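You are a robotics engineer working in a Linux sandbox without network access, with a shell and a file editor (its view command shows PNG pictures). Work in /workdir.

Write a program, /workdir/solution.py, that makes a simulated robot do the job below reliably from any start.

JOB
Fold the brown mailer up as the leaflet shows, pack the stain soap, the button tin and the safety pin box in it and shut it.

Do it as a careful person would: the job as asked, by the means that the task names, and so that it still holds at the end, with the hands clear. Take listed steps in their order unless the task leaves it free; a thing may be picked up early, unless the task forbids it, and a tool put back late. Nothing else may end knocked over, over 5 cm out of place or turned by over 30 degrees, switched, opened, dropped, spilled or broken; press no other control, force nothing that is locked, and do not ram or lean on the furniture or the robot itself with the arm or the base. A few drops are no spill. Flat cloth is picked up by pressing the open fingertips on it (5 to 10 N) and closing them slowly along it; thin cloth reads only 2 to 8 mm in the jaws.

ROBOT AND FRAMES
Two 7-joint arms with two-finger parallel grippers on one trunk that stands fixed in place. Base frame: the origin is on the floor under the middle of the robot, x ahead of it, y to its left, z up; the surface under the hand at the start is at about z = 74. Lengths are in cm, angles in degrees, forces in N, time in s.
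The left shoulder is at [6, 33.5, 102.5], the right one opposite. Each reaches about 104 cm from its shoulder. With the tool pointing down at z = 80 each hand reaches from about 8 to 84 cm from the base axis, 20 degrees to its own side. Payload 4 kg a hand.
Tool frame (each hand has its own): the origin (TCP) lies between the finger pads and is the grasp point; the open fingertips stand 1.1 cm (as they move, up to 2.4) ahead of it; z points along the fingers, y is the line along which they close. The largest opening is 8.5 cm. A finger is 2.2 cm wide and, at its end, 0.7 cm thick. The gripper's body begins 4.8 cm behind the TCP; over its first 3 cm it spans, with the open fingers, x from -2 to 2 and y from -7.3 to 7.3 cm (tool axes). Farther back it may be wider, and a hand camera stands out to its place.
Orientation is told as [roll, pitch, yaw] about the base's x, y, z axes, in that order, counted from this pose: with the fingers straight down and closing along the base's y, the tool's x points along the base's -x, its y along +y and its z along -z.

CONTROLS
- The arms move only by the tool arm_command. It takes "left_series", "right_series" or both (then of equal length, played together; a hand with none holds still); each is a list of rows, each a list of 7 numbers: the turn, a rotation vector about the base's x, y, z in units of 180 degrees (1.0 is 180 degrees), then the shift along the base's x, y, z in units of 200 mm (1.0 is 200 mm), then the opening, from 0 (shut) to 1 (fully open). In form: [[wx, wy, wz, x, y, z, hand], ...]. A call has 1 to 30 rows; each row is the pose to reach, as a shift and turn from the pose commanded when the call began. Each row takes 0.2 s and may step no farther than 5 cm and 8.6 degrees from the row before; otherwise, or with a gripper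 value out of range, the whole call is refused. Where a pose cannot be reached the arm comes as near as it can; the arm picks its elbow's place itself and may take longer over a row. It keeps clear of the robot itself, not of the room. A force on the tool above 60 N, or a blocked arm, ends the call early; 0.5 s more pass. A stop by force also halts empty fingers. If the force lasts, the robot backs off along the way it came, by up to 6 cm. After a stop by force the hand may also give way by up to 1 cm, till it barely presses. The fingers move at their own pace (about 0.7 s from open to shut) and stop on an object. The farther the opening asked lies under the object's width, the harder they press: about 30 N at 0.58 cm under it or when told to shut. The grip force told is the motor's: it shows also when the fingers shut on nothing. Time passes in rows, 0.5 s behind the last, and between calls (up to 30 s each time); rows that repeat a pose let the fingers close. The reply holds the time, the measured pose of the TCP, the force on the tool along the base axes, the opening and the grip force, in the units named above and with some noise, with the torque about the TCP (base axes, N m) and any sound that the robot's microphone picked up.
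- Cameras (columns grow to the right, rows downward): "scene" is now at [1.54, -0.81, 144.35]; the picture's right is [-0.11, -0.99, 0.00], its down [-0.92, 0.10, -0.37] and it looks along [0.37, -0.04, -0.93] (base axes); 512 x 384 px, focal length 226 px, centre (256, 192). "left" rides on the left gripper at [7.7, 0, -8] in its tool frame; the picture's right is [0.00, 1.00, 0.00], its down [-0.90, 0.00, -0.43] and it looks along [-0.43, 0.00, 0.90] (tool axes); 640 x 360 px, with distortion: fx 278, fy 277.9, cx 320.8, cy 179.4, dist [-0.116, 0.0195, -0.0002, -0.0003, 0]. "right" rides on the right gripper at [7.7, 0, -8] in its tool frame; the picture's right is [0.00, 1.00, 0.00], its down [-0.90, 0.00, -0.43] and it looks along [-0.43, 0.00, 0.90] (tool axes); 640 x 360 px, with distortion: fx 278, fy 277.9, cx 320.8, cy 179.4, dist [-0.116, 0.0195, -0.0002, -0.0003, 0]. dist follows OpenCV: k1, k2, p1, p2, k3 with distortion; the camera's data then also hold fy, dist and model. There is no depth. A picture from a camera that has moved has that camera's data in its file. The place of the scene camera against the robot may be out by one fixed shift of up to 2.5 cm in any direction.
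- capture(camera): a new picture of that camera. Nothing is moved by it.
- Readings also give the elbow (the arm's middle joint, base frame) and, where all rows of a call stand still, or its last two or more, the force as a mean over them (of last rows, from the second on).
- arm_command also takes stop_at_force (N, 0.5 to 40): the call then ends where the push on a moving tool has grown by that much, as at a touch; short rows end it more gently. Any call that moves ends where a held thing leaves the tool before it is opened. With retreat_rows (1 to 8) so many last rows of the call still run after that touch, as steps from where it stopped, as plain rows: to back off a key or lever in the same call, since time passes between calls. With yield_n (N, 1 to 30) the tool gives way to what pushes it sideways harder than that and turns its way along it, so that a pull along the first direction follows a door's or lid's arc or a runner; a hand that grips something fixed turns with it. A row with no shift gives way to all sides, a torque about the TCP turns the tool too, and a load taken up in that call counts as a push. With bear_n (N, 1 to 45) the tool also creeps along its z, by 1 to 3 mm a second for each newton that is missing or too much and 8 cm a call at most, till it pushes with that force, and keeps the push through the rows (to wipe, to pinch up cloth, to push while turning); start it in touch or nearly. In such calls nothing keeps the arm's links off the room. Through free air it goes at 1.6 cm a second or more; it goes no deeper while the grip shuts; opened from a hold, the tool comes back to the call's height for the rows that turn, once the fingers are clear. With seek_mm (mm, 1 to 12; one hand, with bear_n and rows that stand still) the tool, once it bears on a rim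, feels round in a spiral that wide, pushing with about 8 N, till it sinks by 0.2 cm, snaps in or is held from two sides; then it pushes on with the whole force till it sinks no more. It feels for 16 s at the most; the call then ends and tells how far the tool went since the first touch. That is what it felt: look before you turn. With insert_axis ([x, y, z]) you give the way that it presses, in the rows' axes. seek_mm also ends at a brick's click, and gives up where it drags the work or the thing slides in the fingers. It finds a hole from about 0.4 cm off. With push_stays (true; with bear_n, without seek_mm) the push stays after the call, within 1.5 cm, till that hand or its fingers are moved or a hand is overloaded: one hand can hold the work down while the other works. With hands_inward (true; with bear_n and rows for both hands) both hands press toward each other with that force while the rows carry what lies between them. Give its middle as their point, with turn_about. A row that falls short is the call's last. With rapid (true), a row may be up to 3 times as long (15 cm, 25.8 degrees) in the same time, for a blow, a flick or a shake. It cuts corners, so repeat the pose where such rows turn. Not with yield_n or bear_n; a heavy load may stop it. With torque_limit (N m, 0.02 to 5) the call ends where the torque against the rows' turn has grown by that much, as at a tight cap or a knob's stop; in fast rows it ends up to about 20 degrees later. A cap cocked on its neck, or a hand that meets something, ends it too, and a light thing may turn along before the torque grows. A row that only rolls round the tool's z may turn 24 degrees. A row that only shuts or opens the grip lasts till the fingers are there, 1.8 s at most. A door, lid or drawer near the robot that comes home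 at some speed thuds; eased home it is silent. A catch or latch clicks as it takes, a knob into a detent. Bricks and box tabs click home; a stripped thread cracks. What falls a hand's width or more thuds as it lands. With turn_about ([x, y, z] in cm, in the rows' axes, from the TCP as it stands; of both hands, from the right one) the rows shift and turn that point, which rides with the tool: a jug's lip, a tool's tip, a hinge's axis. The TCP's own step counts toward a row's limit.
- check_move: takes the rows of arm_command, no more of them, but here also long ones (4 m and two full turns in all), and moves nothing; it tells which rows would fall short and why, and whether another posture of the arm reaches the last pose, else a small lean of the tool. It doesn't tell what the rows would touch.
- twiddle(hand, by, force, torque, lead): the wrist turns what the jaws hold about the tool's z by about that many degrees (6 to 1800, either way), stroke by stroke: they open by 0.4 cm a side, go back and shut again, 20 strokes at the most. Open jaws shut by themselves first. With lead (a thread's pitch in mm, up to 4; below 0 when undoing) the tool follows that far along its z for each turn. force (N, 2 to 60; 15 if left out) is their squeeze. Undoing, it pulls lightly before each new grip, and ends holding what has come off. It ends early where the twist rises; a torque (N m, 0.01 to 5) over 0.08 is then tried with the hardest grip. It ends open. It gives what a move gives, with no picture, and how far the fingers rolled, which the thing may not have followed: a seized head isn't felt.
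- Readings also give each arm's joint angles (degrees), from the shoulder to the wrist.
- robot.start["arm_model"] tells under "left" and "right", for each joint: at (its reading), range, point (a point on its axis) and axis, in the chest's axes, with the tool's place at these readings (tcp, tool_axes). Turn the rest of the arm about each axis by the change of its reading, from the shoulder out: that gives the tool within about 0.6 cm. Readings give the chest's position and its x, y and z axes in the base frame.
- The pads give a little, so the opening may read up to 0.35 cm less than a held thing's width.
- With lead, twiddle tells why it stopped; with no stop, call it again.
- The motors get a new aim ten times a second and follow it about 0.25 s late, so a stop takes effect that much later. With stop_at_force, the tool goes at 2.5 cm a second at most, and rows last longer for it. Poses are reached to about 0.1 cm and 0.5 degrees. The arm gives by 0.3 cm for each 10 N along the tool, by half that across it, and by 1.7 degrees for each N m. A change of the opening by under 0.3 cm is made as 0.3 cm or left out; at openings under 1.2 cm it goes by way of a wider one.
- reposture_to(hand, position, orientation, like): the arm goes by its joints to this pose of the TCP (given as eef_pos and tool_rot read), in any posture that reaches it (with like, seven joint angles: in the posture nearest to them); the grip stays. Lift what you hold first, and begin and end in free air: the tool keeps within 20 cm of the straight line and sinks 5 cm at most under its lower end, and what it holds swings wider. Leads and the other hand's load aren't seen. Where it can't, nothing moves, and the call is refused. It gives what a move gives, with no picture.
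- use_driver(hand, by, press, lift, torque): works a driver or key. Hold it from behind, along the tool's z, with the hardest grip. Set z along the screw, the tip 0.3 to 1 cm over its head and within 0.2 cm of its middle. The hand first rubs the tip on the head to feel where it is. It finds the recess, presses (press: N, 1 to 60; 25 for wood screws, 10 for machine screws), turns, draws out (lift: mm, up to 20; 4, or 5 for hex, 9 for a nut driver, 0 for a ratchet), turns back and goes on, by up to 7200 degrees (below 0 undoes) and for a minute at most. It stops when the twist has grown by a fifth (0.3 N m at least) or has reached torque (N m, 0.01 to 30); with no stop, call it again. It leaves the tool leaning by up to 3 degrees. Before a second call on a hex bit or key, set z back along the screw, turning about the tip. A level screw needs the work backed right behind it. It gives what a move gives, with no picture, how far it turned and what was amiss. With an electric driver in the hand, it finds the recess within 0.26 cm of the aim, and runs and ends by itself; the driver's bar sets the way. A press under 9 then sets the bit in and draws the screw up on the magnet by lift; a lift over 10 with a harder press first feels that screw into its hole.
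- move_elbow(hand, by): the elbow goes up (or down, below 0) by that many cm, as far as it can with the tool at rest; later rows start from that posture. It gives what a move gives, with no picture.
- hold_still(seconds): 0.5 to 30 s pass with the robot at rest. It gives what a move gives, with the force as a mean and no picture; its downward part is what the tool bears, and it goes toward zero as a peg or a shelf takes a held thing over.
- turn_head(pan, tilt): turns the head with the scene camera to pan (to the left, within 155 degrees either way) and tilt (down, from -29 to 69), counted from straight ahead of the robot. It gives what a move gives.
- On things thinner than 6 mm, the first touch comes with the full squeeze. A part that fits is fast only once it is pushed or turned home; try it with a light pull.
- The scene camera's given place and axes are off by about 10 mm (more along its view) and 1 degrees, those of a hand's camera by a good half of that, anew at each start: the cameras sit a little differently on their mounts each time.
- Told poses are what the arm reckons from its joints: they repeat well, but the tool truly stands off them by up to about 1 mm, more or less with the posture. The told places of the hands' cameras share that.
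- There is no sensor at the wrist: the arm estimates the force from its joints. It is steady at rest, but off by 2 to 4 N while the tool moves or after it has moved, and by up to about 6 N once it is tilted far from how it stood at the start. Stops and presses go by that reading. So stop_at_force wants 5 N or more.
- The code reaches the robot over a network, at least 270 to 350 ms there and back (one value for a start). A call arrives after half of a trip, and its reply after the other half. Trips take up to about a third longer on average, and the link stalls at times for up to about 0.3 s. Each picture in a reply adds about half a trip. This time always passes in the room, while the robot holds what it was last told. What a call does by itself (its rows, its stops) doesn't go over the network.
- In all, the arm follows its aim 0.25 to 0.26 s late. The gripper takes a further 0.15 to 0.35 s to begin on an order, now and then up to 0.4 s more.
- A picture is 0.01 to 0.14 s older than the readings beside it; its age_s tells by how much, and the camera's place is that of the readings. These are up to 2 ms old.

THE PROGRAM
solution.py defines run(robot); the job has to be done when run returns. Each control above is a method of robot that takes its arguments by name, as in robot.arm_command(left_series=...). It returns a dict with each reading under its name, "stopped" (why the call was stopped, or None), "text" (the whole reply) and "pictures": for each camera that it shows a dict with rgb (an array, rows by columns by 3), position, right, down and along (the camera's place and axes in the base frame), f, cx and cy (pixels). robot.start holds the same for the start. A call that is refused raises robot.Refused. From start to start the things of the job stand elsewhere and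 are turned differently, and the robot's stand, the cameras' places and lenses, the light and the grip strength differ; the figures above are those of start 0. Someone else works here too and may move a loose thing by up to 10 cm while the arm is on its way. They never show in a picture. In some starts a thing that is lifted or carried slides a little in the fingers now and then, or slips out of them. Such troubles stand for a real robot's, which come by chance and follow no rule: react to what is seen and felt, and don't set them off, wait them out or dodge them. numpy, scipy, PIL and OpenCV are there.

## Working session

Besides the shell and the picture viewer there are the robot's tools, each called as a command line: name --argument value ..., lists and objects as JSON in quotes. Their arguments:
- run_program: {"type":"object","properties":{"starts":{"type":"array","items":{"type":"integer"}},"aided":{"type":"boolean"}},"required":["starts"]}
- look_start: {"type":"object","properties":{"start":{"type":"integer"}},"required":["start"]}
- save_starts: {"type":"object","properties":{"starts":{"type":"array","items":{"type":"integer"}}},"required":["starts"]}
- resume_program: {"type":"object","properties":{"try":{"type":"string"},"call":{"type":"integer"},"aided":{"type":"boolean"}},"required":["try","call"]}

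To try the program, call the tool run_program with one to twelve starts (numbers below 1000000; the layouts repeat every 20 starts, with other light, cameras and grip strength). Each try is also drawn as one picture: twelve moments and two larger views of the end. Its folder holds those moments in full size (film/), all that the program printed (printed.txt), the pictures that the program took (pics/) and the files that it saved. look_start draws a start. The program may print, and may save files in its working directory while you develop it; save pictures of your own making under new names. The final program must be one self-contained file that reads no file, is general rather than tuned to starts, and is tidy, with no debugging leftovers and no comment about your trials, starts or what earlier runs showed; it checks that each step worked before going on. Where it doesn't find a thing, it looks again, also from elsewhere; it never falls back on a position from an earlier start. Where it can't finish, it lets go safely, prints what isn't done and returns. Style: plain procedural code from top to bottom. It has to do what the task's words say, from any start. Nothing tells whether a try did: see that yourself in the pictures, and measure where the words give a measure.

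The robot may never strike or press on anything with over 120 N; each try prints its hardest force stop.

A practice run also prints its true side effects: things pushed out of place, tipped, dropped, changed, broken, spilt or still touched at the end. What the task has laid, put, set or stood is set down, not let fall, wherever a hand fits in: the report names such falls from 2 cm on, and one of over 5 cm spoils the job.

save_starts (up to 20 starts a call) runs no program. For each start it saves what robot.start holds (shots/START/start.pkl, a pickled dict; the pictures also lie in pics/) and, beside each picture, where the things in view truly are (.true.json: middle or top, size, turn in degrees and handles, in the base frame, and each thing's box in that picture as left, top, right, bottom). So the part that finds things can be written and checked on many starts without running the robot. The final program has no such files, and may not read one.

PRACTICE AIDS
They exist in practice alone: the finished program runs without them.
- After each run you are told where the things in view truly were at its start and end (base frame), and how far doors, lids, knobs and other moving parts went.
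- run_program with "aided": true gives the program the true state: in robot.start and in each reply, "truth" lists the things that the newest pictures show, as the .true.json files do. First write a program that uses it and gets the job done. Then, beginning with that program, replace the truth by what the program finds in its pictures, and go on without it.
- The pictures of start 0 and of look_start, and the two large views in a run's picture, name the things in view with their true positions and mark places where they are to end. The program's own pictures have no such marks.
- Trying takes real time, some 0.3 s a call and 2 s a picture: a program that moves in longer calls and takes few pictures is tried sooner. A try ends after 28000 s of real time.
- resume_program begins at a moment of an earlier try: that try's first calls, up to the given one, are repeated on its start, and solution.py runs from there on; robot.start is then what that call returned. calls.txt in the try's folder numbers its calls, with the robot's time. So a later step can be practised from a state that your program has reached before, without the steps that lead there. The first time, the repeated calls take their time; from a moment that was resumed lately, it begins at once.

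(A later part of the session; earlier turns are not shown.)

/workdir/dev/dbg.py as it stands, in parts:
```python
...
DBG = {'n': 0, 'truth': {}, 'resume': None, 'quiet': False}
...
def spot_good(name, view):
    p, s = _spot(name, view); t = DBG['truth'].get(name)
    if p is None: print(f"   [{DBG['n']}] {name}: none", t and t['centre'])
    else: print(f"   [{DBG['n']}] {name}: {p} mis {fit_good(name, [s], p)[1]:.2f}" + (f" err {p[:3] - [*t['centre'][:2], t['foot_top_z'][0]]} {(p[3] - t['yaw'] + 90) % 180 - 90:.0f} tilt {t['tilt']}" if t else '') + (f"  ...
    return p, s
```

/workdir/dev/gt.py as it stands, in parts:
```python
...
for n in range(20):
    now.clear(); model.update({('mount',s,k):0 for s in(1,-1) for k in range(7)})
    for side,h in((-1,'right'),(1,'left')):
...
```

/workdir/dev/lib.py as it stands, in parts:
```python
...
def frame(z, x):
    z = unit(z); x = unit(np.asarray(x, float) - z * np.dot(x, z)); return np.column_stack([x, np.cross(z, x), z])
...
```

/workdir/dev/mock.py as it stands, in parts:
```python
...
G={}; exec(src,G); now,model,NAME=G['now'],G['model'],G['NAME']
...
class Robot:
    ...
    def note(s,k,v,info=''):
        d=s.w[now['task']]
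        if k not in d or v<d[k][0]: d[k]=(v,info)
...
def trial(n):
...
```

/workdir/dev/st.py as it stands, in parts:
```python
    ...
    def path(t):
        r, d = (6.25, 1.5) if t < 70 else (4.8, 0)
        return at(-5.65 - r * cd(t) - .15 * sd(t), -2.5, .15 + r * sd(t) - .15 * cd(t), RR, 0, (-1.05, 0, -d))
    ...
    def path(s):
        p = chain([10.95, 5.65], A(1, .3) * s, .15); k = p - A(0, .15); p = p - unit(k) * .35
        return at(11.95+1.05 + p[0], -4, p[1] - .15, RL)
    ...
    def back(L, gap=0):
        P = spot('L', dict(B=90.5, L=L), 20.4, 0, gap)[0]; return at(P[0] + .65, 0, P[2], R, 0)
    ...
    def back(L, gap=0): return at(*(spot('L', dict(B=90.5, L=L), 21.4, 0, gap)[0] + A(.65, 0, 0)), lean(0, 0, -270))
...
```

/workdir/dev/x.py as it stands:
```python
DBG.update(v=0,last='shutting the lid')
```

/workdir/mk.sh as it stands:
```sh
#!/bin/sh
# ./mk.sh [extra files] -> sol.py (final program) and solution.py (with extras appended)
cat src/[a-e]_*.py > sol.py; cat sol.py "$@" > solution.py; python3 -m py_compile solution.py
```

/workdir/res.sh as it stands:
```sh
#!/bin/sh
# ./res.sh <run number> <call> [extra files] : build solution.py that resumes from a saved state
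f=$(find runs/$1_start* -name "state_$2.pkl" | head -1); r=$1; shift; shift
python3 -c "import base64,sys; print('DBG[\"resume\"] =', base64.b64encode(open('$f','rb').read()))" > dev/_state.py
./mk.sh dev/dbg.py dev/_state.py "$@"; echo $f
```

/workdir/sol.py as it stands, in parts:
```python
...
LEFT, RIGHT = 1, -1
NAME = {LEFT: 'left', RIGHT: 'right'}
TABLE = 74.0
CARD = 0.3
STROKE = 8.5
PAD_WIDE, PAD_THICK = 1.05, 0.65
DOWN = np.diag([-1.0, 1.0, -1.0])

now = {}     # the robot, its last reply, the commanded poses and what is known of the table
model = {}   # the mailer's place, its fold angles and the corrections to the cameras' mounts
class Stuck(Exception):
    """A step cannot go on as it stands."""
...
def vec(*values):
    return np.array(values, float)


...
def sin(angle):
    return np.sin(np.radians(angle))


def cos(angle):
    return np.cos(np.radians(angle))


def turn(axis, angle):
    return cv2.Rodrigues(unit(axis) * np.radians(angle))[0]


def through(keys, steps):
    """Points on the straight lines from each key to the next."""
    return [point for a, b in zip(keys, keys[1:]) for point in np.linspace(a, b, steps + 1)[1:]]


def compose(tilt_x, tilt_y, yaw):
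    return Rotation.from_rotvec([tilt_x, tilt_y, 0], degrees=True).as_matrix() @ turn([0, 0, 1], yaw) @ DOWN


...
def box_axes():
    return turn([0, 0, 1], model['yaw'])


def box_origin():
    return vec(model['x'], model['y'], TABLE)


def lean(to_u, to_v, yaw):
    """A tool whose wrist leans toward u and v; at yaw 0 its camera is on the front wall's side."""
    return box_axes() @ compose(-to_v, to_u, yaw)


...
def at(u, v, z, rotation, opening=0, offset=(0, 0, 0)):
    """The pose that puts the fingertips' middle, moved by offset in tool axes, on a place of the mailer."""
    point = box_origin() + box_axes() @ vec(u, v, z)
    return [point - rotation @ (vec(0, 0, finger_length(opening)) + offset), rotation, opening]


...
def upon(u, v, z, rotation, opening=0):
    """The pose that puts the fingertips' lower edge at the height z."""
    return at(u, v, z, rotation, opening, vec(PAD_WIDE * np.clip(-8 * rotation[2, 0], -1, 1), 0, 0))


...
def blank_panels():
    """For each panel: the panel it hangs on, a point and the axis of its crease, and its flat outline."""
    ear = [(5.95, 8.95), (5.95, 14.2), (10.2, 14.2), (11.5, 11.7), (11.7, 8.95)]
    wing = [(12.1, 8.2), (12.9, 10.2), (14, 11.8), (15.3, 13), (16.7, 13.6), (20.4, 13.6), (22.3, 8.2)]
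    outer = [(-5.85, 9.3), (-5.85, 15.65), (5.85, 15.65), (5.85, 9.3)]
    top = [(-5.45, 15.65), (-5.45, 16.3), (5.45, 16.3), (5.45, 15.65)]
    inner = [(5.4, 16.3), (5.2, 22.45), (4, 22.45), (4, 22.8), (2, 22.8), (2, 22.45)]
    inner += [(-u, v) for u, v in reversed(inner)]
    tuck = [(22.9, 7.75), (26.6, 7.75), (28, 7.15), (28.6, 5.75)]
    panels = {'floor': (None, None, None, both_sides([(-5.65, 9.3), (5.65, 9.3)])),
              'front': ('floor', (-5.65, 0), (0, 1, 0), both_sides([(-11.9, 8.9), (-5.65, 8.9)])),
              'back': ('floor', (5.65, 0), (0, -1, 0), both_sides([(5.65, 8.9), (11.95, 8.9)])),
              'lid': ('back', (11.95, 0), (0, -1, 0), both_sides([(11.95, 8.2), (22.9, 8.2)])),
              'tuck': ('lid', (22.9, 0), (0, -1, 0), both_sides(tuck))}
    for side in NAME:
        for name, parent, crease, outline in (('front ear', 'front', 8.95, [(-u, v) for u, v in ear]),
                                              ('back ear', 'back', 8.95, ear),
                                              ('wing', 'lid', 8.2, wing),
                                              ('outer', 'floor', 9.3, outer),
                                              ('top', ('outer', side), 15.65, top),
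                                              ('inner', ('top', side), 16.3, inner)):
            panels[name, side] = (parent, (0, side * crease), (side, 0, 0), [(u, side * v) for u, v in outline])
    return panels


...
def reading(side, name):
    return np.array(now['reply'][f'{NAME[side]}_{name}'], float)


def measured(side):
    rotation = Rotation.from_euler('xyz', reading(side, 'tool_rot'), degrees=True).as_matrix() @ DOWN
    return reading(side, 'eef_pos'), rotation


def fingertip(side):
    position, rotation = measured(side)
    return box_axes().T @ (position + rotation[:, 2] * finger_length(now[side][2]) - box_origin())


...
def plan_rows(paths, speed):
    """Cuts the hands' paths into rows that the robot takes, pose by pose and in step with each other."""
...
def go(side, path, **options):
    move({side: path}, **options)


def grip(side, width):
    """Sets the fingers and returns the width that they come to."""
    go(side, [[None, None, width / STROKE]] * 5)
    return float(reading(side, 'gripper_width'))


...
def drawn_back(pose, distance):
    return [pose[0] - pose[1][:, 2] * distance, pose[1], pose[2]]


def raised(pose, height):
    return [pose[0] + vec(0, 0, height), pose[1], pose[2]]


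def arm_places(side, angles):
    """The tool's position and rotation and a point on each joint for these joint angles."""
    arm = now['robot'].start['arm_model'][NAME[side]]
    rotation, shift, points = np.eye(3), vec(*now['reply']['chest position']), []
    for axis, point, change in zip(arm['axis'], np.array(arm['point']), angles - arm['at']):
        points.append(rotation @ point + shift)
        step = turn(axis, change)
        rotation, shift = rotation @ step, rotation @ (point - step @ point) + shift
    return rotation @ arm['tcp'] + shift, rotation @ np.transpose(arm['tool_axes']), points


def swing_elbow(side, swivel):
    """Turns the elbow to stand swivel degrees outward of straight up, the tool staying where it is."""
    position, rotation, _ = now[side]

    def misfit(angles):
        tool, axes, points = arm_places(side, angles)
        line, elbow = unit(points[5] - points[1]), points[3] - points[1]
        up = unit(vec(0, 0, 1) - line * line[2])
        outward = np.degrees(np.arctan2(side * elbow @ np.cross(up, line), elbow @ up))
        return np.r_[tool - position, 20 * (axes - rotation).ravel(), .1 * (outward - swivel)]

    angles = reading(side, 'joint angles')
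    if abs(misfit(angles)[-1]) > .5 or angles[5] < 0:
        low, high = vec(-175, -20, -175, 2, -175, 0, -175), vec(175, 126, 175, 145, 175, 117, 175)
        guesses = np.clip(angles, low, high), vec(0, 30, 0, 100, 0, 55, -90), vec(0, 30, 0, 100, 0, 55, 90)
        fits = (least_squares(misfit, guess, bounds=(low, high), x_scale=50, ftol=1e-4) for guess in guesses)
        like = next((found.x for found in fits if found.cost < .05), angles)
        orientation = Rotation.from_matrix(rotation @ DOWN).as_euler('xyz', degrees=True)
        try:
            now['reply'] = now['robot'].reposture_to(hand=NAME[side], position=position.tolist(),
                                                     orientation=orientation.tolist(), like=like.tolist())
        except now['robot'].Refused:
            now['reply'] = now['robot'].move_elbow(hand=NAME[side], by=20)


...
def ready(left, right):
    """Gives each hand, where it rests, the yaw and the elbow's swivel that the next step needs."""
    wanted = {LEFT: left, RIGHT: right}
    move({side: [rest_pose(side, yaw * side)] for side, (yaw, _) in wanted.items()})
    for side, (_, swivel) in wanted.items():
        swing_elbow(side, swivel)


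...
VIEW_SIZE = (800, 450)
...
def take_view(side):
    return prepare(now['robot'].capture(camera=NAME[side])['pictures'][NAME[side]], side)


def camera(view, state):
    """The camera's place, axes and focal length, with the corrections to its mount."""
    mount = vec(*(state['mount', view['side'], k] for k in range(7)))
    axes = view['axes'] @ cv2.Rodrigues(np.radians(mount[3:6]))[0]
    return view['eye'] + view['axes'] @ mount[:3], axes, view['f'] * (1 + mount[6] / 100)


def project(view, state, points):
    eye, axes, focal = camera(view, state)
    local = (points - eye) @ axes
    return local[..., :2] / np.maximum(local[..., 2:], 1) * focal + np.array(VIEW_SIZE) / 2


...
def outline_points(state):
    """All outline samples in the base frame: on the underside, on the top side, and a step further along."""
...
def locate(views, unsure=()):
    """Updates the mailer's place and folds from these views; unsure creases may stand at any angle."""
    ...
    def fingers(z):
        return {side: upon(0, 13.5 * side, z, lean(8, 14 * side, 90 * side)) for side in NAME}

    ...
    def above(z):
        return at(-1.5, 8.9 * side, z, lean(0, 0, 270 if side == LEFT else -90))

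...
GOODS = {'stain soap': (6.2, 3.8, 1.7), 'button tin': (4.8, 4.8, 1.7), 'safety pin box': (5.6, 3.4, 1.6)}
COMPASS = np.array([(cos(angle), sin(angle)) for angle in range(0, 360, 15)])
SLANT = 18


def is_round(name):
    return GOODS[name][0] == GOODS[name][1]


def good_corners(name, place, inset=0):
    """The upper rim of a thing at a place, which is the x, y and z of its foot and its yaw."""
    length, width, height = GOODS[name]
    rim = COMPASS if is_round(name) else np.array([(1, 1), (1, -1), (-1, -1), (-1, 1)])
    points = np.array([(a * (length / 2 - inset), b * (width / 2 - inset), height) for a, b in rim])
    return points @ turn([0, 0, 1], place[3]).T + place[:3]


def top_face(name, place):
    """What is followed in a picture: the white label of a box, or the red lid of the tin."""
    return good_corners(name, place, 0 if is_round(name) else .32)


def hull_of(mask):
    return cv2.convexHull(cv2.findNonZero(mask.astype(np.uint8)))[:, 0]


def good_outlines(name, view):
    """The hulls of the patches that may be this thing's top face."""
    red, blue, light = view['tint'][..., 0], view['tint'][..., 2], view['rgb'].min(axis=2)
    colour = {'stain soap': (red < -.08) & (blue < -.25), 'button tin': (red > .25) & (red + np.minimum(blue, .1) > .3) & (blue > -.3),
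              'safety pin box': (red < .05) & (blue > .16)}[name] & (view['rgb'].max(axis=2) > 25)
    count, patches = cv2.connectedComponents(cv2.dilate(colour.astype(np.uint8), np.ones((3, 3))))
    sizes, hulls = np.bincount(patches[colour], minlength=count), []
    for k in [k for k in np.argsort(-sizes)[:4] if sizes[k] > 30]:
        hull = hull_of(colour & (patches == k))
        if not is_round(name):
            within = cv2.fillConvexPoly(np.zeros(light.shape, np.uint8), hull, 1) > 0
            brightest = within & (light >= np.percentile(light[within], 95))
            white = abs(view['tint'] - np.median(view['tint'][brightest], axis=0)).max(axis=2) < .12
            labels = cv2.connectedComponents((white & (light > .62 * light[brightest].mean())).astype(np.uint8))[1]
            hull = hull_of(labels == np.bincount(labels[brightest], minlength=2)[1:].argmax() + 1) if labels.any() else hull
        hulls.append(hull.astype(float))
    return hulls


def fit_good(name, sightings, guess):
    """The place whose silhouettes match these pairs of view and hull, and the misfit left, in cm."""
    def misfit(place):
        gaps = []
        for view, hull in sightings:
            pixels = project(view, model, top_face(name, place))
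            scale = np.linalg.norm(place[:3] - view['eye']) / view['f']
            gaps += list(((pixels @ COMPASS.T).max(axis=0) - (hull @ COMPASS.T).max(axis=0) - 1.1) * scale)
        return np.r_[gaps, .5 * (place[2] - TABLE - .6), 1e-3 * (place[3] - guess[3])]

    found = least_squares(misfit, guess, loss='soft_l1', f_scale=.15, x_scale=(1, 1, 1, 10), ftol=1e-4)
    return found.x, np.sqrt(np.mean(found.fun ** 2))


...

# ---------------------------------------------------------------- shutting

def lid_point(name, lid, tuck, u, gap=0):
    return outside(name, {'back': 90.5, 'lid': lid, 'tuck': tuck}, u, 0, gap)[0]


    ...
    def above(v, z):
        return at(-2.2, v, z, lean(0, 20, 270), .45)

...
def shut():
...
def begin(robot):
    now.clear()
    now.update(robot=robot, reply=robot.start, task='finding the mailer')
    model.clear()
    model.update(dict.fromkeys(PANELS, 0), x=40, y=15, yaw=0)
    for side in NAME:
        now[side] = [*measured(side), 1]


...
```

```bash
cd /workdir && cat dev/kin.py | head -40
```

```text
import numpy as np, pickle
from scipy.spatial.transform import Rotation as Rot
AM=pickle.load(open('/workdir/shots/15/start.pkl','rb'))['arm_model']; CH=np.array([0,0,102.49])
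def rodr(a,t):
    K=np.array([[0,-a[2],a[1]],[a[2],0,-a[0]],[-a[1],a[0],0]]); return np.eye(3)+np.sin(t)*K+(1-np.cos(t))*K@K
def fkj(h,q):
    m=AM[h]; R=np.eye(3); t=np.zeros(3); P=[]; Z=[]
    for a,p,q0,qi in zip(m['axis'],m['point'],m['at'],q):
        a=np.array(a)/np.linalg.norm(a); p=np.array(p); P.append(R@p+t+CH); Z.append(R@a)
        r=rodr(a,np.radians(qi-q0)); t=R@(p-r@p)+t; R=R@r
    p=R@np.array(m['tcp'])+t+CH; P=np.array(P); Z=np.array(Z)
    return p,R@np.array(m['tool_axes']).T,P,np.vstack([np.cross(Z,p-P).T,Z.T*30])
def track(h,q,p,R,w=np.ones(7)):
    q=np.array(q,float)
    for i in range(30):
        pp,RR,P,J=fkj(h,q); e=np.r_[p-pp,Rot.from_matrix(R@RR.T).as_rotvec()*30]
        if np.linalg.norm(e)<.02: break
        e*=min(1,2/np.linalg.norm(e)); Jw=J*w
        q+=np.degrees(w*(Jw.T@np.linalg.solve(Jw@Jw.T+np.eye(6)*.5,e)))
    return q,P
```

```bash
cd /workdir && python3 - <<'EOF'
from dev.ed import *
fn(A,'arm_places','''
def arm_places(side, angles):
    """The tool's position and rotation for these joint angles, and a point on each joint and its axis."""
    arm = now['robot'].start['arm_model'][NAME[side]]
    rotation, shift, points, lines = np.eye(3), vec(*now['reply']['chest position']), [], []
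    for axis, point, change in zip(arm['axis'], np.array(arm['point']), angles - arm['at']):
        points.append(rotation @ point + shift)
        lines.append(rotation @ axis)
        step = turn(axis, change)
        rotation, shift = rotation @ step, rotation @ (point - step @ point) + shift
    return rotation @ arm['tcp'] + shift, rotation @ np.transpose(arm['tool_axes']), np.array(points), np.array(lines)


def follow(side, angles, pose):
    """The joint angles that reach a pose nearby with the least motion from these."""
    for _ in range(3):
        tool, axes, points, lines = arm_places(side, angles)
        error = np.r_[pose[0] - tool, 30 * cv2.Rodrigues(pose[1] @ axes.T)[0][:, 0]]
        slopes = np.hstack([np.cross(lines, tool - points), 30 * lines])
        angles = angles + np.degrees(slopes @ np.linalg.solve(slopes.T @ slopes + np.eye(6), error))
    return angles
''')
sub(A,"tool, axes, points = arm_places(side, angles)","tool, axes, points, _ = arm_places(side, angles)")
sub(A,"""        low, high = vec(-175, -20, -175, 2, -175, 0, -175), vec(175, 126, 175, 145, 175, 117, 175)
        guesses = np.clip(angles, low, high), vec""","""        guesses = np.clip(angles, *JOINT_RANGE), vec""")
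sub(A,"bounds=(low, high)","bounds=JOINT_RANGE")
sub(A,"DOWN = np.diag([-1.0, 1.0, -1.0])\n","DOWN = np.diag([-1.0, 1.0, -1.0])\nJOINT_RANGE = np.array([(-175, -20, -175, 2, -175, 0, -175), (175, 126, 175, 145, 175, 117, 175)], float)\n")
s=open(D).read()
i=s.index('def fit_good'); j=s.index('# ---------------------------------------------------------------- shutting')
s=s[:i]+'''def fit_good(name, sightings, guess, level=.6, trust=.5):
    """The place that best matches these pairs of view and hull, and the misfit left, in cm.

    The thing is expected to lie level cm above the table, and trust weighs that against the views.
    """
    def misfit(place):
        gaps = []
        for view, hull in sightings:
            pixels = project(view, model, top_face(name, place))
            scale = np.linalg.norm(place[:3] - view['eye']) / view['f']
            gaps += list(((pixels @ COMPASS.T).max(axis=0) - (hull @ COMPASS.T).max(axis=0) - 1.1) * scale)
        return np.r_[gaps, trust * (place[2] - TABLE - level), 1e-3 * (place[3] - guess[3])]

    found = least_squares(misfit, guess, loss='soft_l1', f_scale=.15, x_scale=(1, 1, 1, 10), ftol=1e-4)
    return found.x, np.sqrt(np.mean(found.fun[:-2] ** 2))


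def spot_good(name, view):
    """Finds a thing in one view and notes its place. Returns the place and the sighting, or None twice."""
    eye, axes, focal = camera(view, model)
    best, least = (None, None), .35
    for hull in good_outlines(name, view):
        rays = np.c_[(hull - np.array(VIEW_SIZE) / 2) / focal, np.ones(len(hull))] @ axes.T
        ground = eye[:2] + rays[:, :2] * (TABLE + 2.3 - eye[2]) / np.minimum(rays[:, 2:], -.05)
        middle, size, angle = cv2.minAreaRect(ground.astype(np.float32))
        if 2 < min(size) and 3.5 < max(size) < 9:
            place, misfit = fit_good(name, [(view, hull)], vec(*middle, TABLE + .6, angle + 90 * np.argmax(size)))
            if misfit < least and -2.5 < place[2] - TABLE < 5:
                best, least = (place, (view, hull)), misfit
                now['goods'][name] = place
    return best


def spot_among_goods(name):
    view = take_view(RIGHT)
    return {good: spot_good(good, view) for good in GOODS}[name]


def on_mailer(points):
    """Points of the base frame in the mailer's frame."""
    return (points - box_origin()) @ box_axes()


def is_inside(place):
    return bool(np.all(abs(on_mailer(place[:3])[:2]) < (5.6, 8.6)))


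def find_good(name):
    """Looks for a thing on the table and in the mailer, from one viewpoint after another."""
    for x, y, yaw in ((15, -30, 0), (14, 0, 0), (26, -20, 0), (27, -30, -180), (15, -20, -90), (20, -45, -30)):
        go(RIGHT, [[vec(now['edge'] + x, model['y'] + y, TABLE + 27), compose(0, 0, yaw), 1]])
        place, _ = spot_among_goods(name)
        if place is not None:
            return place
    raise Stuck(f'the {name} is not to be seen')


# ---------------------------------------------------------------- packing

# Balls that cover the hand and its wrist: their middles in tool axes, and their radii.
HAND = np.array([(8, 0, -10, 2.5), (5.5, 2.5, -15.5, 3), (5.5, -2.5, -15.5, 3), (-3, 0, -10.5, 3), (0, 0, -31, 5.5),
                 (0, 5, -8, 2.2), (0, -5, -8, 2.2), (0, 4.2, -3, 1.5), (0, -4.2, -3, 1.5)])
SLANT = 18
CARRY_HEIGHT = 4.4
PORCH = -12.5


def path_room(path):
    """The least room on a path of the right hand, in cm: from the mailer, the wall and the joints' limits."""
    angles, card, margins = reading(RIGHT, 'joint angles'), outline_points(model)[0], []
    for pose in plan_rows({RIGHT: path}, 4)[RIGHT]:
        angles = follow(RIGHT, angles, pose)
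        balls = pose[0] + HAND[:, :3] @ pose[1].T
        gaps = np.minimum(np.linalg.norm(balls[:, None] - card, axis=2).min(axis=1), now['edge'] + 51 - balls[:, 0])
        margins += [*(gaps - HAND[:, 3]), *(angles - JOINT_RANGE[0]) / 5, *(JOINT_RANGE[1] - angles) / 5]
    return min(margins)


def goods_room(name, points):
    """How far each of these points is from the other goods, seen from above."""
    rims = [good_corners(good, place)[:, :2].astype(np.float32) for good, place in now['goods'].items() if good != name]
    return np.array([min([9] + [-cv2.pointPolygonTest(rim, (x, y), True) for rim in rims]) for x, y, _ in points])


def grasp_pose(place, yaw, width):
    """The fingertips around a thing and down on what it lies on; the tool slants toward its camera."""
    rotation = turn([0, 0, 1], yaw) @ compose(0, -SLANT, 0)
    return at(*on_mailer(place[:3] + vec(0, 0, PAD_WIDE * sin(SLANT))), rotation, min(1, (width + 1.6) / STROKE))


def way_down(grasp):
    far = drawn_back(grasp, 13)
    return [raised(now[RIGHT], max(0, 22 - fingertip(RIGHT)[2])), raised(far, 10), far]


def best_grasp(name, place):
    """The room, yaw and width of the grasp with most room. A box is taken by its ends only where it must be."""
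    grasps = []
    for quarter, yaw in enumerate(np.arange(place[3] % 180 - 360, 60, 30 if is_round(name) else 90)):
        if yaw > -290:
            width = GOODS[name][1 - quarter % 2]
            pose = grasp_pose(place, yaw, width)
            pads = place[:3] + [pose[1] @ (x, (width / 2 + y) * side, 0) for x in (-1, 1) for y in (.8, 1.7) for side in NAME]
            room = min(path_room(way_down(pose) + [pose]), 2 * goods_room(name, pads).min(), 2.5)
            grasps.append((min(room, .3 if width > GOODS[name][1] else 9) - abs(yaw) / 2000, yaw, width))
    return max(grasps)


def close_in(name, place):
    """Comes down toward a thing until a far and a near view agree on it. Returns the grasp and its width."""
    for _ in range(4):
        (_, yaw, width), sightings = best_grasp(name, place), []
        go(RIGHT, [[*pose[:2], 1] for pose in way_down(grasp_pose(place, yaw, width))])
        for tolerance in (3, 1.2):
            seen, sighting = spot_among_goods(name)
            if seen is None:
                raise Stuck(f'the {name} is out of sight')
            slew = 0 if is_round(name) else (seen[3] - place[3] + 90) % 180 - 90
            moved = np.linalg.norm(seen[:2] - place[:2]) > tolerance or abs(slew) > 8 * tolerance
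            place, yaw = seen, yaw + slew
            if moved:
                break
            sightings.append(sighting)
            if len(sightings) == 2:
                return grasp_pose(fit_good(name, sightings, place)[0], yaw, width), width
            go(RIGHT, [[*drawn_back(grasp_pose(place, yaw, width), 5)[:2], 1]])
    raise Stuck(f'the {name} does not stay in one place')


def carry(width, path, **options):
    go(RIGHT, path, loaded=True, **options)
    if not -.5 < reading(RIGHT, 'gripper_width') - width < .4:
        raise Stuck('the thing is not in the fingers')


def pick(name, place):
    """Feels for what a thing lies on and grips it just above that. Returns the width that is gripped."""
    pose, width = close_in(name, place)
    go(RIGHT, [drawn_back(pose, 3)] * 3)
    go(RIGHT, [drawn_back(pose, -1.2)], speed=.3, stop_at_force=9)
    if (pose[0] - now[RIGHT][0]) @ pose[1][:, 2] > 1:
        raise Stuck('the fingers came down on something')
    go(RIGHT, [drawn_back(now[RIGHT], .45)] * 2)
    grip(RIGHT, 0)
    carry(width, [drawn_back(now[RIGHT], 1)])
    return width


def in_lane(v, z):
    """The slanted tool on its line down into the mailer, which passes under the open lid's flaps."""
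    return at(1.8 - z * np.tan(np.radians(SLANT)), v, z, lean(-SLANT, 0, 0))


def way_to_porch(name, lane):
    """A low path for the held thing to the front of the mailer that passes beside the other goods, not over them."""
    slanted, (u, v, _), held = lean(-SLANT, 0, 0), fingertip(RIGHT), now[RIGHT][1]
    porch = at(PORCH, lane, CARRY_HEIGHT, slanted)
    if abs(v) < 9 and abs(u) < 6:
        return [drawn_back(now[RIGHT], 8), in_lane(v, 9.5), at(PORCH, v, 9.5, slanted), porch]
    lift = at(u, v, CARRY_HEIGHT, held)
    ways = [[lift, at(u + step * cos(angle), v + step * sin(angle), CARRY_HEIGHT, rotation),
             at(PORCH, corner, CARRY_HEIGHT, slanted), porch]
            for step, angle in ((0, 0), (8, 0), (8, 45), (8, 90), (8, 135), (8, 180), (14, 180))
            for rotation in (held, slanted) for corner in (max(v, -16), lane)]

    def score(way):
        track = np.array(through([pose[0] + 1.7 * pose[1][:, 2] for pose in way], 8))
        beside_mailer = np.linalg.norm(np.maximum(abs(on_mailer(track)[:, :2]) - (5.8, 9.5), 0), axis=1)
        room = min(path_room(way), beside_mailer[16:].min() - 4, track[:, 0].min() - now['edge'] - 1.5, 1.5)
        return (3 * room + np.minimum(goods_room(name, track), 5).mean() + np.minimum(beside_mailer, 6).mean()
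                - .01 * np.linalg.norm(np.diff(track, axis=0), axis=1).sum())

    return max(ways, key=score)


def set_down():
    """Lowers what the right hand holds until it lands, lets go of it and draws back."""
    go(RIGHT, [raised(now[RIGHT], .2 - fingertip(RIGHT)[2])], speed=.3, stop_at_force=7)
    grip(RIGHT, min(STROKE, reading(RIGHT, 'gripper_width') + .9))
    go(RIGHT, [drawn_back(now[RIGHT], 12)])


def fetch(name, place, lane):
    """Brings a thing into the mailer. One that was taken by its ends is first laid down and taken anew."""
    width = pick(name, place)
    carry(width, way_to_porch(name, lane), speed=3)
    if width > GOODS[name][1]:
        set_down()
        return fetch(name, find_good(name), lane)
    if not locate([take_view(LEFT), take_view(RIGHT)]):
        raise Stuck('the mailer is not to be seen')
    carry(width, [at(PORCH, lane, 9.5, lean(-SLANT, 0, 0)), in_lane(lane, 9.5), in_lane(lane, 3)])
    set_down()


def look_inside(name):
    """Finds the mailer and a thing on its floor. Returns the thing's corners in the mailer's frame."""
    go(RIGHT, [at(-4.5, 0, 16, lean(0, 0, 0), 1)])
    view = take_view(RIGHT)
    locate([take_view(LEFT), view])
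    place, sighting = spot_good(name, view)
    if place is None or not is_inside(place):
        raise Stuck(f'the {name} is not in the mailer')
    return on_mailer(good_corners(name, fit_good(name, [sighting], place, CARD, 5)[0]))


def nudge(corners, side):
    """Pushes a thing along the floor to one end of the mailer, with the shut fingers."""
    u, reach = corners[:, 0].mean(), corners[:, 1] * side

    def beside(gap, z):
        return at(u + .3 - z * np.tan(np.radians(SLANT)), (reach.min() - PAD_THICK - gap) * side, z, lean(-SLANT, 0, 0))

    way = 7.2 - reach.max()
    go(RIGHT, [beside(.7, 12)] * 3 + [beside(.7, .9)], speed=3)
    go(RIGHT, [beside(-way, .9)] * 2 + [beside(.5 - way, .9)], speed=.5)
    go(RIGHT, [beside(.5 - way, 12)])


def lies_well(name, corners):
    """Whether a thing lies square in the mailer and behind the way of the tuck."""
    return corners[:, 0].min() > -3.3 and np.ptp(corners[:, 1]) < GOODS[name][1] + 1.5


def pack(name, lane, side):
    """Sets a thing down in the mailer at v = lane and, unless side is 0, pushes it on to that end."""
    ready((230, 5), (0, 15))
    place = find_good(name)
    if not is_inside(place):
        fetch(name, place, lane)
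    corners = look_inside(name)
    if not lies_well(name, corners) and best_grasp(name, now['goods'][name])[0] > 0:
        fetch(name, now['goods'][name], lane)
        corners = look_inside(name)
    for _ in range(2):
        if side and (corners[:, 1] * side).max() < 6.7:
            nudge(corners, side)
            corners = look_inside(name)
    go(RIGHT, [at(-5, -20, 21, lean(0, 0, 0), 1)])
    return True


'''+s[j:]
s=s.replace("COMPASS = np.array([(cos(angle), sin(angle)) for angle in range(0, 360, 15)])\nSLANT = 18\n","COMPASS = np.array([(cos(angle), sin(angle)) for angle in range(0, 360, 15)])\n")
s=s.replace("""        hull = hull_of(colour & (patches == k))
        if not is_round(name):
            within = cv2.fillConvexPoly(np.zeros(light.shape, np.uint8), hull, 1) > 0""","""        hulls.append(hull_of(colour & (patches == k)))
        if not is_round(name):
            within = cv2.fillConvexPoly(np.zeros(light.shape, np.uint8), hulls[-1], 1) > 0""")
s=s.replace("""            hull = hull_of(labels == np.bincount(labels[brightest], minlength=2)[1:].argmax() + 1) if labels.any() else hull
        hulls.append(hull.astype(float))
""","""            if labels[brightest].any():
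                hulls.append(hull_of(labels == np.bincount(labels[brightest])[1:].argmax() + 1))
""")
open(D,'w').write(s)
sub(E,"task='finding the mailer')","task='finding the mailer', goods={})")
sub(E,"""    for side in NAME:
        now[side] = [*measured(side), min(1,""","""    if now['task'].startswith('packing') and reading(RIGHT, 'gripper_width') > 3 and now[RIGHT][2] == 0:
        set_down()
    for side in NAME:
        now[side] = [*measured(side), min(1,""")
s=open('dev/dbg.py').read()
s=s.replace("""    p, s = _spot(name, view); t = DBG['truth'].get(name)
""","""    p, s = _spot(name, view); t = DBG['truth'].get(name)
    if name not in now['task']: return p, s
""")
open('dev/dbg.py','w').write(s)
EOF
cat > dev/mock_more.py <<'EOF'
_P={n:np.array([*T[n]['centre'][:2],74.9,T[n]['yaw']]) for n in G['GOODS']}
def _spot(name,view): now['goods'][name]=_P[name].copy(); return _P[name].copy(),None
_put=G['set_down']
def _p():
    t=G['fingertip'](-1); _put(); n=now['task'][12:]; _P[n]=np.r_[G['box_origin']()+G['box_axes']()@[t[0],t[1],.3],model['yaw']+(90 if t[0]<-8 else 0)]
_nudge=G['nudge']
def _n(c,side):
    _nudge(c,side); n=now['task'][12:]; _P[n][:3]+=G['box_axes']()@[0,side*(7.2-(c[:,1]*side).max()),0]
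_go=G['go']
def _g(side,path,**k):
    if 'stop_at_force' in k: path=[G['drawn_back'](path[-1],1 if k['stop_at_force']>8 else .5)]
    _go(side,path,**k)
_bg,_wp=G['best_grasp'],G['way_to_porch']
def _b(name,p):
    import time; t=time.process_time(); x=_bg(name,p); r.note('grasp',x[0]+.5,f'{x[1]:.0f} w{x[2]} cpu{time.process_time()-t:.1f}'); return x
def _w(name,lane):
    import time; t=time.process_time(); x=_wp(name,lane); t=time.process_time()-t
    tr=np.array(G['through']([p[0] for p in x],8)); r.note('way',G['path_room'](x)+.6,f'cpu{t:.1f}'); r.note('over',G['goods_room'](name,tr).min()-1); return x
G.update(spot_good=_spot,fit_good=lambda n,s,p,*a:(p,0),carry=lambda w,p,**k:_g(-1,p,**k),set_down=_p,nudge=_n,go=_g,best_grasp=_b,way_to_porch=_w)
EOF
./mk.sh; sed -i "s/now.clear(); model.update/now.clear(); now['goods']={}; model.update/" dev/gt.py; python3 dev/gt.py | head -8; export OMP_NUM_THREADS=1; time FROM=pack python3 dev/mock.py 'pack' 2>&1 | tail -40
```

```text
1 left stain soap off [ 1.77 -2.79 -3.31  2.76  0.25  2.89  5.24] False
stain soap 33 [ 0.12 -0.31 -0.81  0.51  0.07  3.03  5.43] [0.66 0.9  0.79 1.04 0.04 0.1  0.13]
button tin 31 [-0.2   0.22  0.39  7.    0.06  4.51  4.65] [ 0.64  0.67  0.61 47.75  0.06  0.2   0.15]
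safety pin box 31 [-0.03 -0.22 -0.31  0.05  0.09  2.79  4.95] [0.68 0.88 1.18 2.07 0.06 0.28 0.27]
stain soap 564 [np.float64(3.0), np.float64(5.42)]
stain soap 567 [np.float64(3.02), np.float64(5.33)]
stain soap 569 [np.float64(3.06), np.float64(5.44)]
stain soap 585 [np.float64(3.01), np.float64(5.24)]
rows (767, 90)
packing the stain soap Rswing 2.0 #0 x5 [ -15 60 -101 100 58 94 91 ]->[ 5 22 -36 100 14 62 135 ]
packing the stain soap over -0.3 #14 x2 
packing the button tin over 0.8 #7 x3 
real	1m34.819s
user	2m44.515s
sys	0m0.237s
```

```bash
cd /workdir && python3 - <<'EOF'
from dev.ed import *
sub(D,"found.fun[:-2]","found.fun")
EOF
export OMP_NUM_THREADS=1; for s in -40 -15 45 70; do sed -i "/^def shut/,+1 s/(-270, [-0-9]*))/(-270, $s))/" src/d_pack.py; ./mk.sh; echo "swivel $s"; FROM=shut python3 dev/mock.py 'shut' 0 6 7 9 14 19 2>&1 | tail -8; done
```

```text
swivel -40
rows (372, 32)
shutting the lid       Rcard 0.7 #0 x6 knuckle-tuck tip[-2 -0 11 ] q[ 85 54 65 83 -49 75 -106 ]
shutting the lid       Lswing -2.3 #19 x6 [ 42 12 48 114 -10 58 -79 ]->[ -31 13 -38 112 9 58 -102 ]
shutting the lid       Rswing -8.1 #19 x6 [ 4 21 -37 102 14 62 -136 ]->[ 83 33 79 105 -35 72 -84 ]
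shutting the lid       Rq7 -9.7 #6 x1 tip[-2 0 8 ] q[ 36 93 65 -82 -58 123 -194 ]
shutting the lid       Rq6hi -11.1 #6 x1 tip[ 0 -22 20 ] q[ 11 88 41 -89 -92 139 -152 ]
shutting the lid       Rq4 -69.3 #6 x1 tip[ 0 -22 20 ] q[ 11 88 41 -89 -92 139 -152 ]
swivel -15
rows (372, 32)
shutting the lid       Rcard 0.7 #0 x6 knuckle-tuck tip[-2 -0 11 ] q[ 72 43 35 82 -26 63 -123 ]
shutting the lid       Lswing -2.3 #19 x6 [ 42 12 48 114 -10 58 -79 ]->[ -31 13 -38 112 9 58 -102 ]
shutting the lid       Rswing -0.7 #19 x5 [ 4 21 -37 102 14 62 -136 ]->[ 63 20 42 104 -15 62 -106 ]
shutting the lid       Rq7 -0.1 #6 x1 tip[-2 0 8 ] q[ 45 105 42 -83 -28 136 -175 ]
shutting the lid       Rq6hi -22.6 #6 x1 tip[ 0 -22 20 ] q[ 26 97 16 -90 -66 162 -143 ]
shutting the lid       Rq4 -69.7 #6 x1 tip[ 0 -22 20 ] q[ 26 97 16 -90 -66 162 -143 ]
swivel 45
rows (372, 32)
shutting the lid       Rq7 -17.4 #19 x5 tip[-2 0 8 ] q[ 38 48 -49 100 71 63 -210 ]
shutting the lid       Rcard 0.7 #0 x6 knuckle-tuck tip[-2 -0 11 ] q[ 23 55 -62 80 49 74 -178 ]
shutting the lid       Lswing -2.3 #19 x6 [ 42 12 48 114 -10 58 -79 ]->[ -31 13 -38 112 9 58 -102 ]
shutting the lid       Rq6hi -13.2 #6 x1 tip[ 0 -22 20 ] q[ 61 92 -37 -91 88 143 -22 ]
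shutting the lid       Rq4 -70.7 #6 x1 tip[ 0 -22 20 ] q[ 61 92 -37 -91 88 143 -22 ]
swivel 70
rows (372, 32)
shutting the lid       Rq7 -18.9 #0 x6 tip[-2 -0 8 ] q[ 29 60 -69 99 83 80 -213 ]
shutting the lid       Rcard 0.7 #0 x6 knuckle-tuck tip[-2 -0 11 ] q[ 20 66 -80 79 64 86 -186 ]
shutting the lid       Lswing -2.3 #19 x6 [ 42 12 48 114 -10 58 -79 ]->[ -31 13 -38 112 9 58 -102 ]
shutting the lid       Rq6hi -2.0 #6 x1 tip[-2 0 17 ] q[ 68 76 -78 -42 84 121 -118 ]
shutting the lid       Rq4 -71.1 #6 x1 tip[ 0 -22 20 ] q[ 76 75 -65 -92 107 113 -28 ]
```

```bash
cd /workdir && export OMP_NUM_THREADS=1; sed -i "/^def shut/,+1 s/(-270, [-0-9]*))/(-270, -25))/" src/d_pack.py; ./mk.sh; cat > /tmp/m6.py <<'EOF'
import sys,os; os.environ['FROM']='shut'; sys.path.insert(0,'/workdir')
import dev.mock as M
ac=M.Robot.arm_command; rp=M.Robot.reposture_to
def a(s,**k):
    r=ac(s,**k)
    if 'shut' in M.now['task'] and 'right_series' in k: print(s.c['right'][0].round(),s.q['right'].round(),M.model['y'])
    return r
def b(s,**k):
    print('repo',k['hand'],s.q[k['hand']].round(),[round(x) for x in k['like']],M.now['task']); return rp(s,**k)
M.Robot.arm_command=a; M.Robot.reposture_to=b
M.trial(6)
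EOF
python3 /tmp/m6.py | head -20
```

```text
repo left [  1.  15.  27. 104.  -7.  63.  28.] [-32, 15, -15, 103, 4, 63, 15] finding the mailer
repo right [ 47.  15.  34. 104. -10.  64.  -9.] [8, 15, -15, 103, 4, 63, -24] finding the mailer
repo left [-13.  15.  -5. 106.   1.  59.  63.] [5, 15, 18, 107, -5, 59, 70] finding the mailer
repo right [  43.   25.    8.   90.   -4.   65. -123.] [19, 28, -28, 89, 14, 66, -140] finding the mailer
[43. -5. 96.] [  19.   28.  -28.   89.   14.   66. -140.] 17.0
repo left [ 27.  17.  47. 108. -14.  61. -64.] [-32, 17, -29, 106, 9, 60, -91] shutting the lid
repo right [  19.   28.  -28.   89.   14.   66. -140.] [68, 30, 48, 91, -24, 69, -105] shutting the lid
[46. 17. 92.] [  38.   87.   41.  -47.  -54.  126. -164.] 17.0
[42. 17. 88.] [  38.   93.   39.  -60.  -55.  130. -174.] 17.0
[46. 17. 92.] [  38.   86.   41.  -46.  -54.  126. -163.] 17.0
[41. 17. 90.] [  39.   89.   34.  -43.  -61.  129. -167.] 17.0
[41. 17. 87.] [  38.   94.   36.  -51.  -59.  129. -170.] 17.0
[41. 17. 86.] [  39.   97.   45.  -72.  -50.  130. -180.] 17.0
[40. 17. 85.] [  40.   99.   49.  -79.  -46.  131. -183.] 17.0
[40. 17. 84.] [  40.  100.   52.  -82.  -43.  131. -185.] 17.0
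[39. 17. 84.] [  39.   99.   40.  -66.  -55.  129. -178.] 17.0
[39. 17. 82.] [  38.  101.   40.  -68.  -54.  128. -178.] 17.0
[39. 17. 96.] [  41.   86.   37.  -56.  -57.  135. -176.] 17.0
[43. -5. 96.] [  19.   94.   27.  -89.  -80.  153. -150.] 17.0
```

```bash
cd /workdir && export OMP_NUM_THREADS=1; python3 - <<'EOF'
from dev.ed import *
fn(D,'crease_lid','''
def crease_lid():
    """Pushes the lid most of the way over from behind, after which it rests half shut."""
    rotation = lean(0, -20, -270)

    def pushing(lid, gap=0):
        return upon(*(lid_point('lid', lid, 0, 21.4, gap) + vec(PAD_THICK, 0, 0)), rotation)

    start = model['lid'] - 4
    u = lid_point('lid', start, 0, 22.9, 3)[0]
    go(RIGHT, [at(u, -20, 20, rotation), pushing(start, 2.5)]
       + [pushing(lid) for lid in np.arange(start, 72, 2)] + [pushing(72)] * 2
       + [pushing(lid) for lid in range(70, 30, -8)] + [pushing(34, 3)])
''')
EOF
./mk.sh; FROM=shut python3 dev/mock.py 'shut' 2>&1 | tail -8; echo "DBG.update(v=0)
_hold=hold_tray
def hold_tray():
    DBG['v']=2; _hold()" > dev/x.py; python3 - <<'EOF'
import pickle
f='runs/072_start2/state_497.pkl'; m,n,c,t,a=pickle.load(open(f,'rb')); n['goods']={}; pickle.dump((m,n,c,t,a),open(f,'wb'))
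EOF
./res.sh 072 497 dev/x.py
```

```text
rows (372, 32)
shutting the lid       Rcard 0.7 #0 x20 knuckle-tuck tip[-2 1 12 ] q[ 72 37 42 100 -55 51 -92 ]
shutting the lid       Lswing -2.3 #19 x19 [ 42 12 48 114 -10 58 -79 ]->[ -31 13 -38 112 9 58 -102 ]
shutting the lid       Rswing -4.4 #19 x20 [ 4 21 -37 102 14 62 -136 ]->[ 75 24 60 104 -23 65 -97 ]
runs/072_start2/state_497.pkl
```

resume_program --try "072_start2" --call 497 --aided true

```text
start 2: the program ran to its end; ended at 1485 s after 124 calls; force stops 0; side effects: none; picture: runs/075_start2/film.png
truly, at the start (base frame, cm): brown mailer middle [46.0, 11.9, 74.1], turned -116.0 degrees; stain soap middle [47.5, -25.9, 75.7], turned -120.0 degrees; brown mailer inside top [46.4, 11.7, 74.3], turned -116.0 degrees; button tin middle [40.1, -20.8, 75.7], turned -124.0 degrees; safety pin box middle [54.6, -30.7, 75.7], turned -129.0 degrees; goods board middle [47.5, -25.9, 74.4], turned -124.0 degrees; brown mailer back wall middle [53.9, 8.0, 74.1], turned to -0.0 degrees (shut 90.0, open 0.0); brown mailer left back ear middle [58.9, 18.4, 74.1], turned to 0.0 degrees (shut 90.0, open 0.0); brown mailer lid middle [61.7, 4.2, 74.1], turned to -0.0 degrees (shut 90.0, open 0.0); brown mailer left outer wall middle [51.6, 23.1, 74.1], turned to -0.0 degrees (shut 90.0, open 0.0); brown mailer left lid wing middle [66.4, 13.6, 74.1], turned to 0.0 degrees (shut 90.0, open 0.0); brown mailer right back ear middle [48.7, -2.2, 74.1], turned to 0.0 degrees (shut 90.0, open 0.0); brown mailer left wall top middle [53.1, 26.2, 74.1], turned to 0.0 degrees (shut 90.0, open 0.0); brown mailer front wall middle [38.2, 15.8, 74.1], turned to 0.0 degrees (shut 90.0, open 0.0); brown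 mailer right outer wall middle [40.5, 0.7, 74.1], turned to -0.0 degrees (shut 90.0, open 0.0); brown mailer right lid wing middle [57.0, -5.3, 74.1], turned to 0.0 degrees (shut 90.0, open 0.0)
truly, at the end (base frame, cm): brown mailer left wall top middle [42.1, 19.2, 80.4], turned to 90.6 degrees (shut 90.0, open 0.0); brown mailer right wall top middle [42.6, 1.1, 80.4], turned to 91.8 degrees (shut 90.0, open 0.0); brown mailer left outer wall middle [42.1, 19.5, 77.3], turned to 89.6 degrees (shut 90.0, open 0.0); brown mailer right outer wall middle [42.6, 0.8, 77.3], turned to 89.6 degrees (shut 90.0, open 0.0); brown mailer left lid wing middle [42.2, 18.4, 78.0], turned to 89.1 degrees (shut 90.0, open 0.0); brown mailer right lid wing middle [42.6, 1.9, 78.0], turned to 89.0 degrees (shut 90.0, open 0.0); brown mailer left inner wall middle [42.2, 18.8, 77.3], turned to 88.7 degrees (shut 90.0, open 0.0); brown mailer right inner wall middle [42.6, 1.5, 77.3], turned to 87.6 degrees (shut 90.0, open 0.0); goods board middle [47.5, -25.9, 74.4], turned -124.0 degrees; brown mailer lid middle [42.4, 10.1, 80.3], turned to 90.1 degrees (shut 90.0, open 0.0); brown mailer tuck flap middle [37.0, 10.0, 77.4], turned to 89.5 degrees (shut 90.0, open 0.0); brown mailer back wall middle [48.0, 10.3, 77.3], turned to 91.0 degrees (shut 90.0, open 0.0); brown mailer front wall middle [36.7, 10.0, 77.3], turned to 89.4 degrees (shut 90.0, open 0.0); mailer leaflet middle [67.5, 49.0, 88.3], turned -90.0 degrees; orange t-shirt middle [42.1, 62.6, 77.7], its own corners (two of the hem, then the upper outer ends) [[42.5, 54.7, 74.6], [41.7, 61.9, 74.6], [51.9, 67.5, 74.6], [34.4, 57.1, 74.6]], the middle of its top edge [44.4, 71.0, 75.0], 20% lying open; dryer basket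 middle [43.0, 62.3, 78.5], turned 0.0 degrees
truly, parts that move: brown mailer back wall turns from 90 (shut) to 0 (open) degrees: -0 at the start, -0 to 91.2 on the way, 91 at the end; brown mailer left back ear turns from 90 (shut) to 0 (open) degrees: 0 at the start, 0 to 89.5 on the way, 89.5 at the end; brown mailer lid turns from 90 (shut) to 0 (open) degrees: -0 at the start, -17.6 to 90.2 on the way, 90.1 at the end; brown mailer left outer wall turns from 90 (shut) to 0 (open) degrees: -0 at the start, -0 to 90.4 on the way, 89.6 at the end; brown mailer left lid wing turns from 90 (shut) to 0 (open) degrees: 0 at the start, 0 to 89.1 on the way, 89.1 at the end; brown mailer right back ear turns from 90 (shut) to 0 (open) degrees: 0 at the start, 0 to 89.5 on the way, 89.5 at the end; brown mailer left wall top turns from 90 (shut) to 0 (open) degrees: 0 at the start, 0 to 90.6 on the way, 90.6 at the end; brown mailer front wall turns from 90 (shut) to 0 (open) degrees: 0 at the start, 0 to 90 on the way, 89.4 at the end
4]
   [559] button tin: [42.88 15.22 74.4  53.87] mis 0.05 err [-0.02 -0.08  0.1 ] -66 tilt 0 box [0.48 5.14 0.4 ]
packing the safety pin box @560 t=1358
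   [564] safety pin box: [ 54.94 -30.95  74.49  48.85] mis 0.07 err [ 0.34 -0.25 -0.41] -2 tilt 0
   [566] safety pin box: [ 54.31 -31.02  74.5   50.89] mis 0.03 err [-0.29 -0.32 -0.4 ] -0 tilt 0
   [568] safety pin box: [ 54.44 -30.93  74.75  50.79] mis 0.02 err [-0.16 -0.23 -0.15] -0 tilt 0
   [570] stopped in row 12 (right hand): the force on the tool changed by as much as was asked; the commanded pose now  
   [578] stopped in row 10 (right hand): the force on the tool changed by as much as was asked; the commanded pose now  
   [583] safety pin box: [43.3   9.48 74.08  1.24] mis 0.07 err [ 0.2  -0.12 -0.22] 0 tilt 0 box [ 0.76 -0.59  0.08]
shutting the lid @584 t=1406
    590 l[-2.25 10.18  8.84]F[ 1 -1  1] F=90 B=89 L=-18 T=73 lo=90 lt=91 li=89 lw=89 rt=92 ri=87 rw=87 box[-0.1  0.2]-1
    592 l[-2.04  9.91  6.36]F[ 1  0 14]  box[-0.1  0.2]-1
    594 l[-2.05  9.92  6.36]F[ 1  0 14] r[ 3.83  0.57 17.11]F[ 2 -2  0] B=91 L=15 rbe=90 box[-0.1  0.2]-1
    596 l[-2.06  9.91  6.35]F[ 1  0 14] r[-2.71  1.01  9.81]F[1 0 1] L=70 rw=89 box[-0.1  0.2]-1
    598 l[-2.06  9.91  6.35]F[ 0  0 13] r[ 3.51  0.96 16.3 ]F[ 1 -1  0] L=37 rw=87 box[-0.1  0.2]-1
    600 l[-2.07  9.92  6.35]F[ 1  0 14] r[-2.33  0.08 14.24]F[1 0 1]  box[-0.1  0.2]-1
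    602 l[-2.07  9.91  6.35]F[ 1  0 14] r[-2.26 -0.   11.49]F[ 1 -2  1] L=46 T=78 box[-0.1  0.2]-1
    604 l[-2.07  9.91  6.35]F[ 1  0 13] r[-1.85 -0.02 10.29]F[-1  0  2] B=90 L=54 T=118 box[-0.1  0.2]-1
    606 l[-2.07  9.92  6.34]F[ 1  0 13] r[-1.98 -0.01  8.97]F[ 2 -1  3] B=91 L=58 T=122 box[-0.1  0.2]-1
    608 l[-2.07  9.92  6.34]F[ 1  0 13] r[-2.33 -0.03  8.06]F[ 2 -1  2] L=66 T=120 box[-0.1  0.2]-1
    610 l[-2.07  9.92  6.34]F[ 1  0 13] r[-3.39  0.03  8.23]F[ 2 -1  3] L=70 T=104 box[-0.1  0.2]-1
    612 l[-2.08  9.92  6.34]F[ 1  0 13] r[-3.81  0.04  6.46]F[ 1 -2  3] L=90 T=90 box[-0.1  0.2]-1
    615 l[-2.07  9.92  6.34]F[ 1  0 13] r[-3.8  -0.04 20.35]F[0 0 0]  box[-0.1  0.1]-1
    617 l[-2.08  9.92  6.33]F[ 1  0 13] r[ -0.04 -22.01  20.24]F[ 1 -1  0]  box[-0.1  0.1]-1
    618 l[-2.24 13.28 15.28]F[ 0 -2 -2] 
    619 l[ 0.04 22.03 19.91]F[ 0 -3 -1] 
  [621] 42.3 9.9 1.7 err -0.11 -0.18 0.7 sh0.98 F=89 B=91 L=90 T=90 lo=90 lt=91(85) li=89 lw=89 ro=90 rt=92(82) ri=88(92) rw=89 | F91 B90 L86 T90 lfe90 lbe84 lo89 lt85 li92 lw90 rfe90 rbe89 ro90 rt82 ri92 rw90
end @621 t=1484
```

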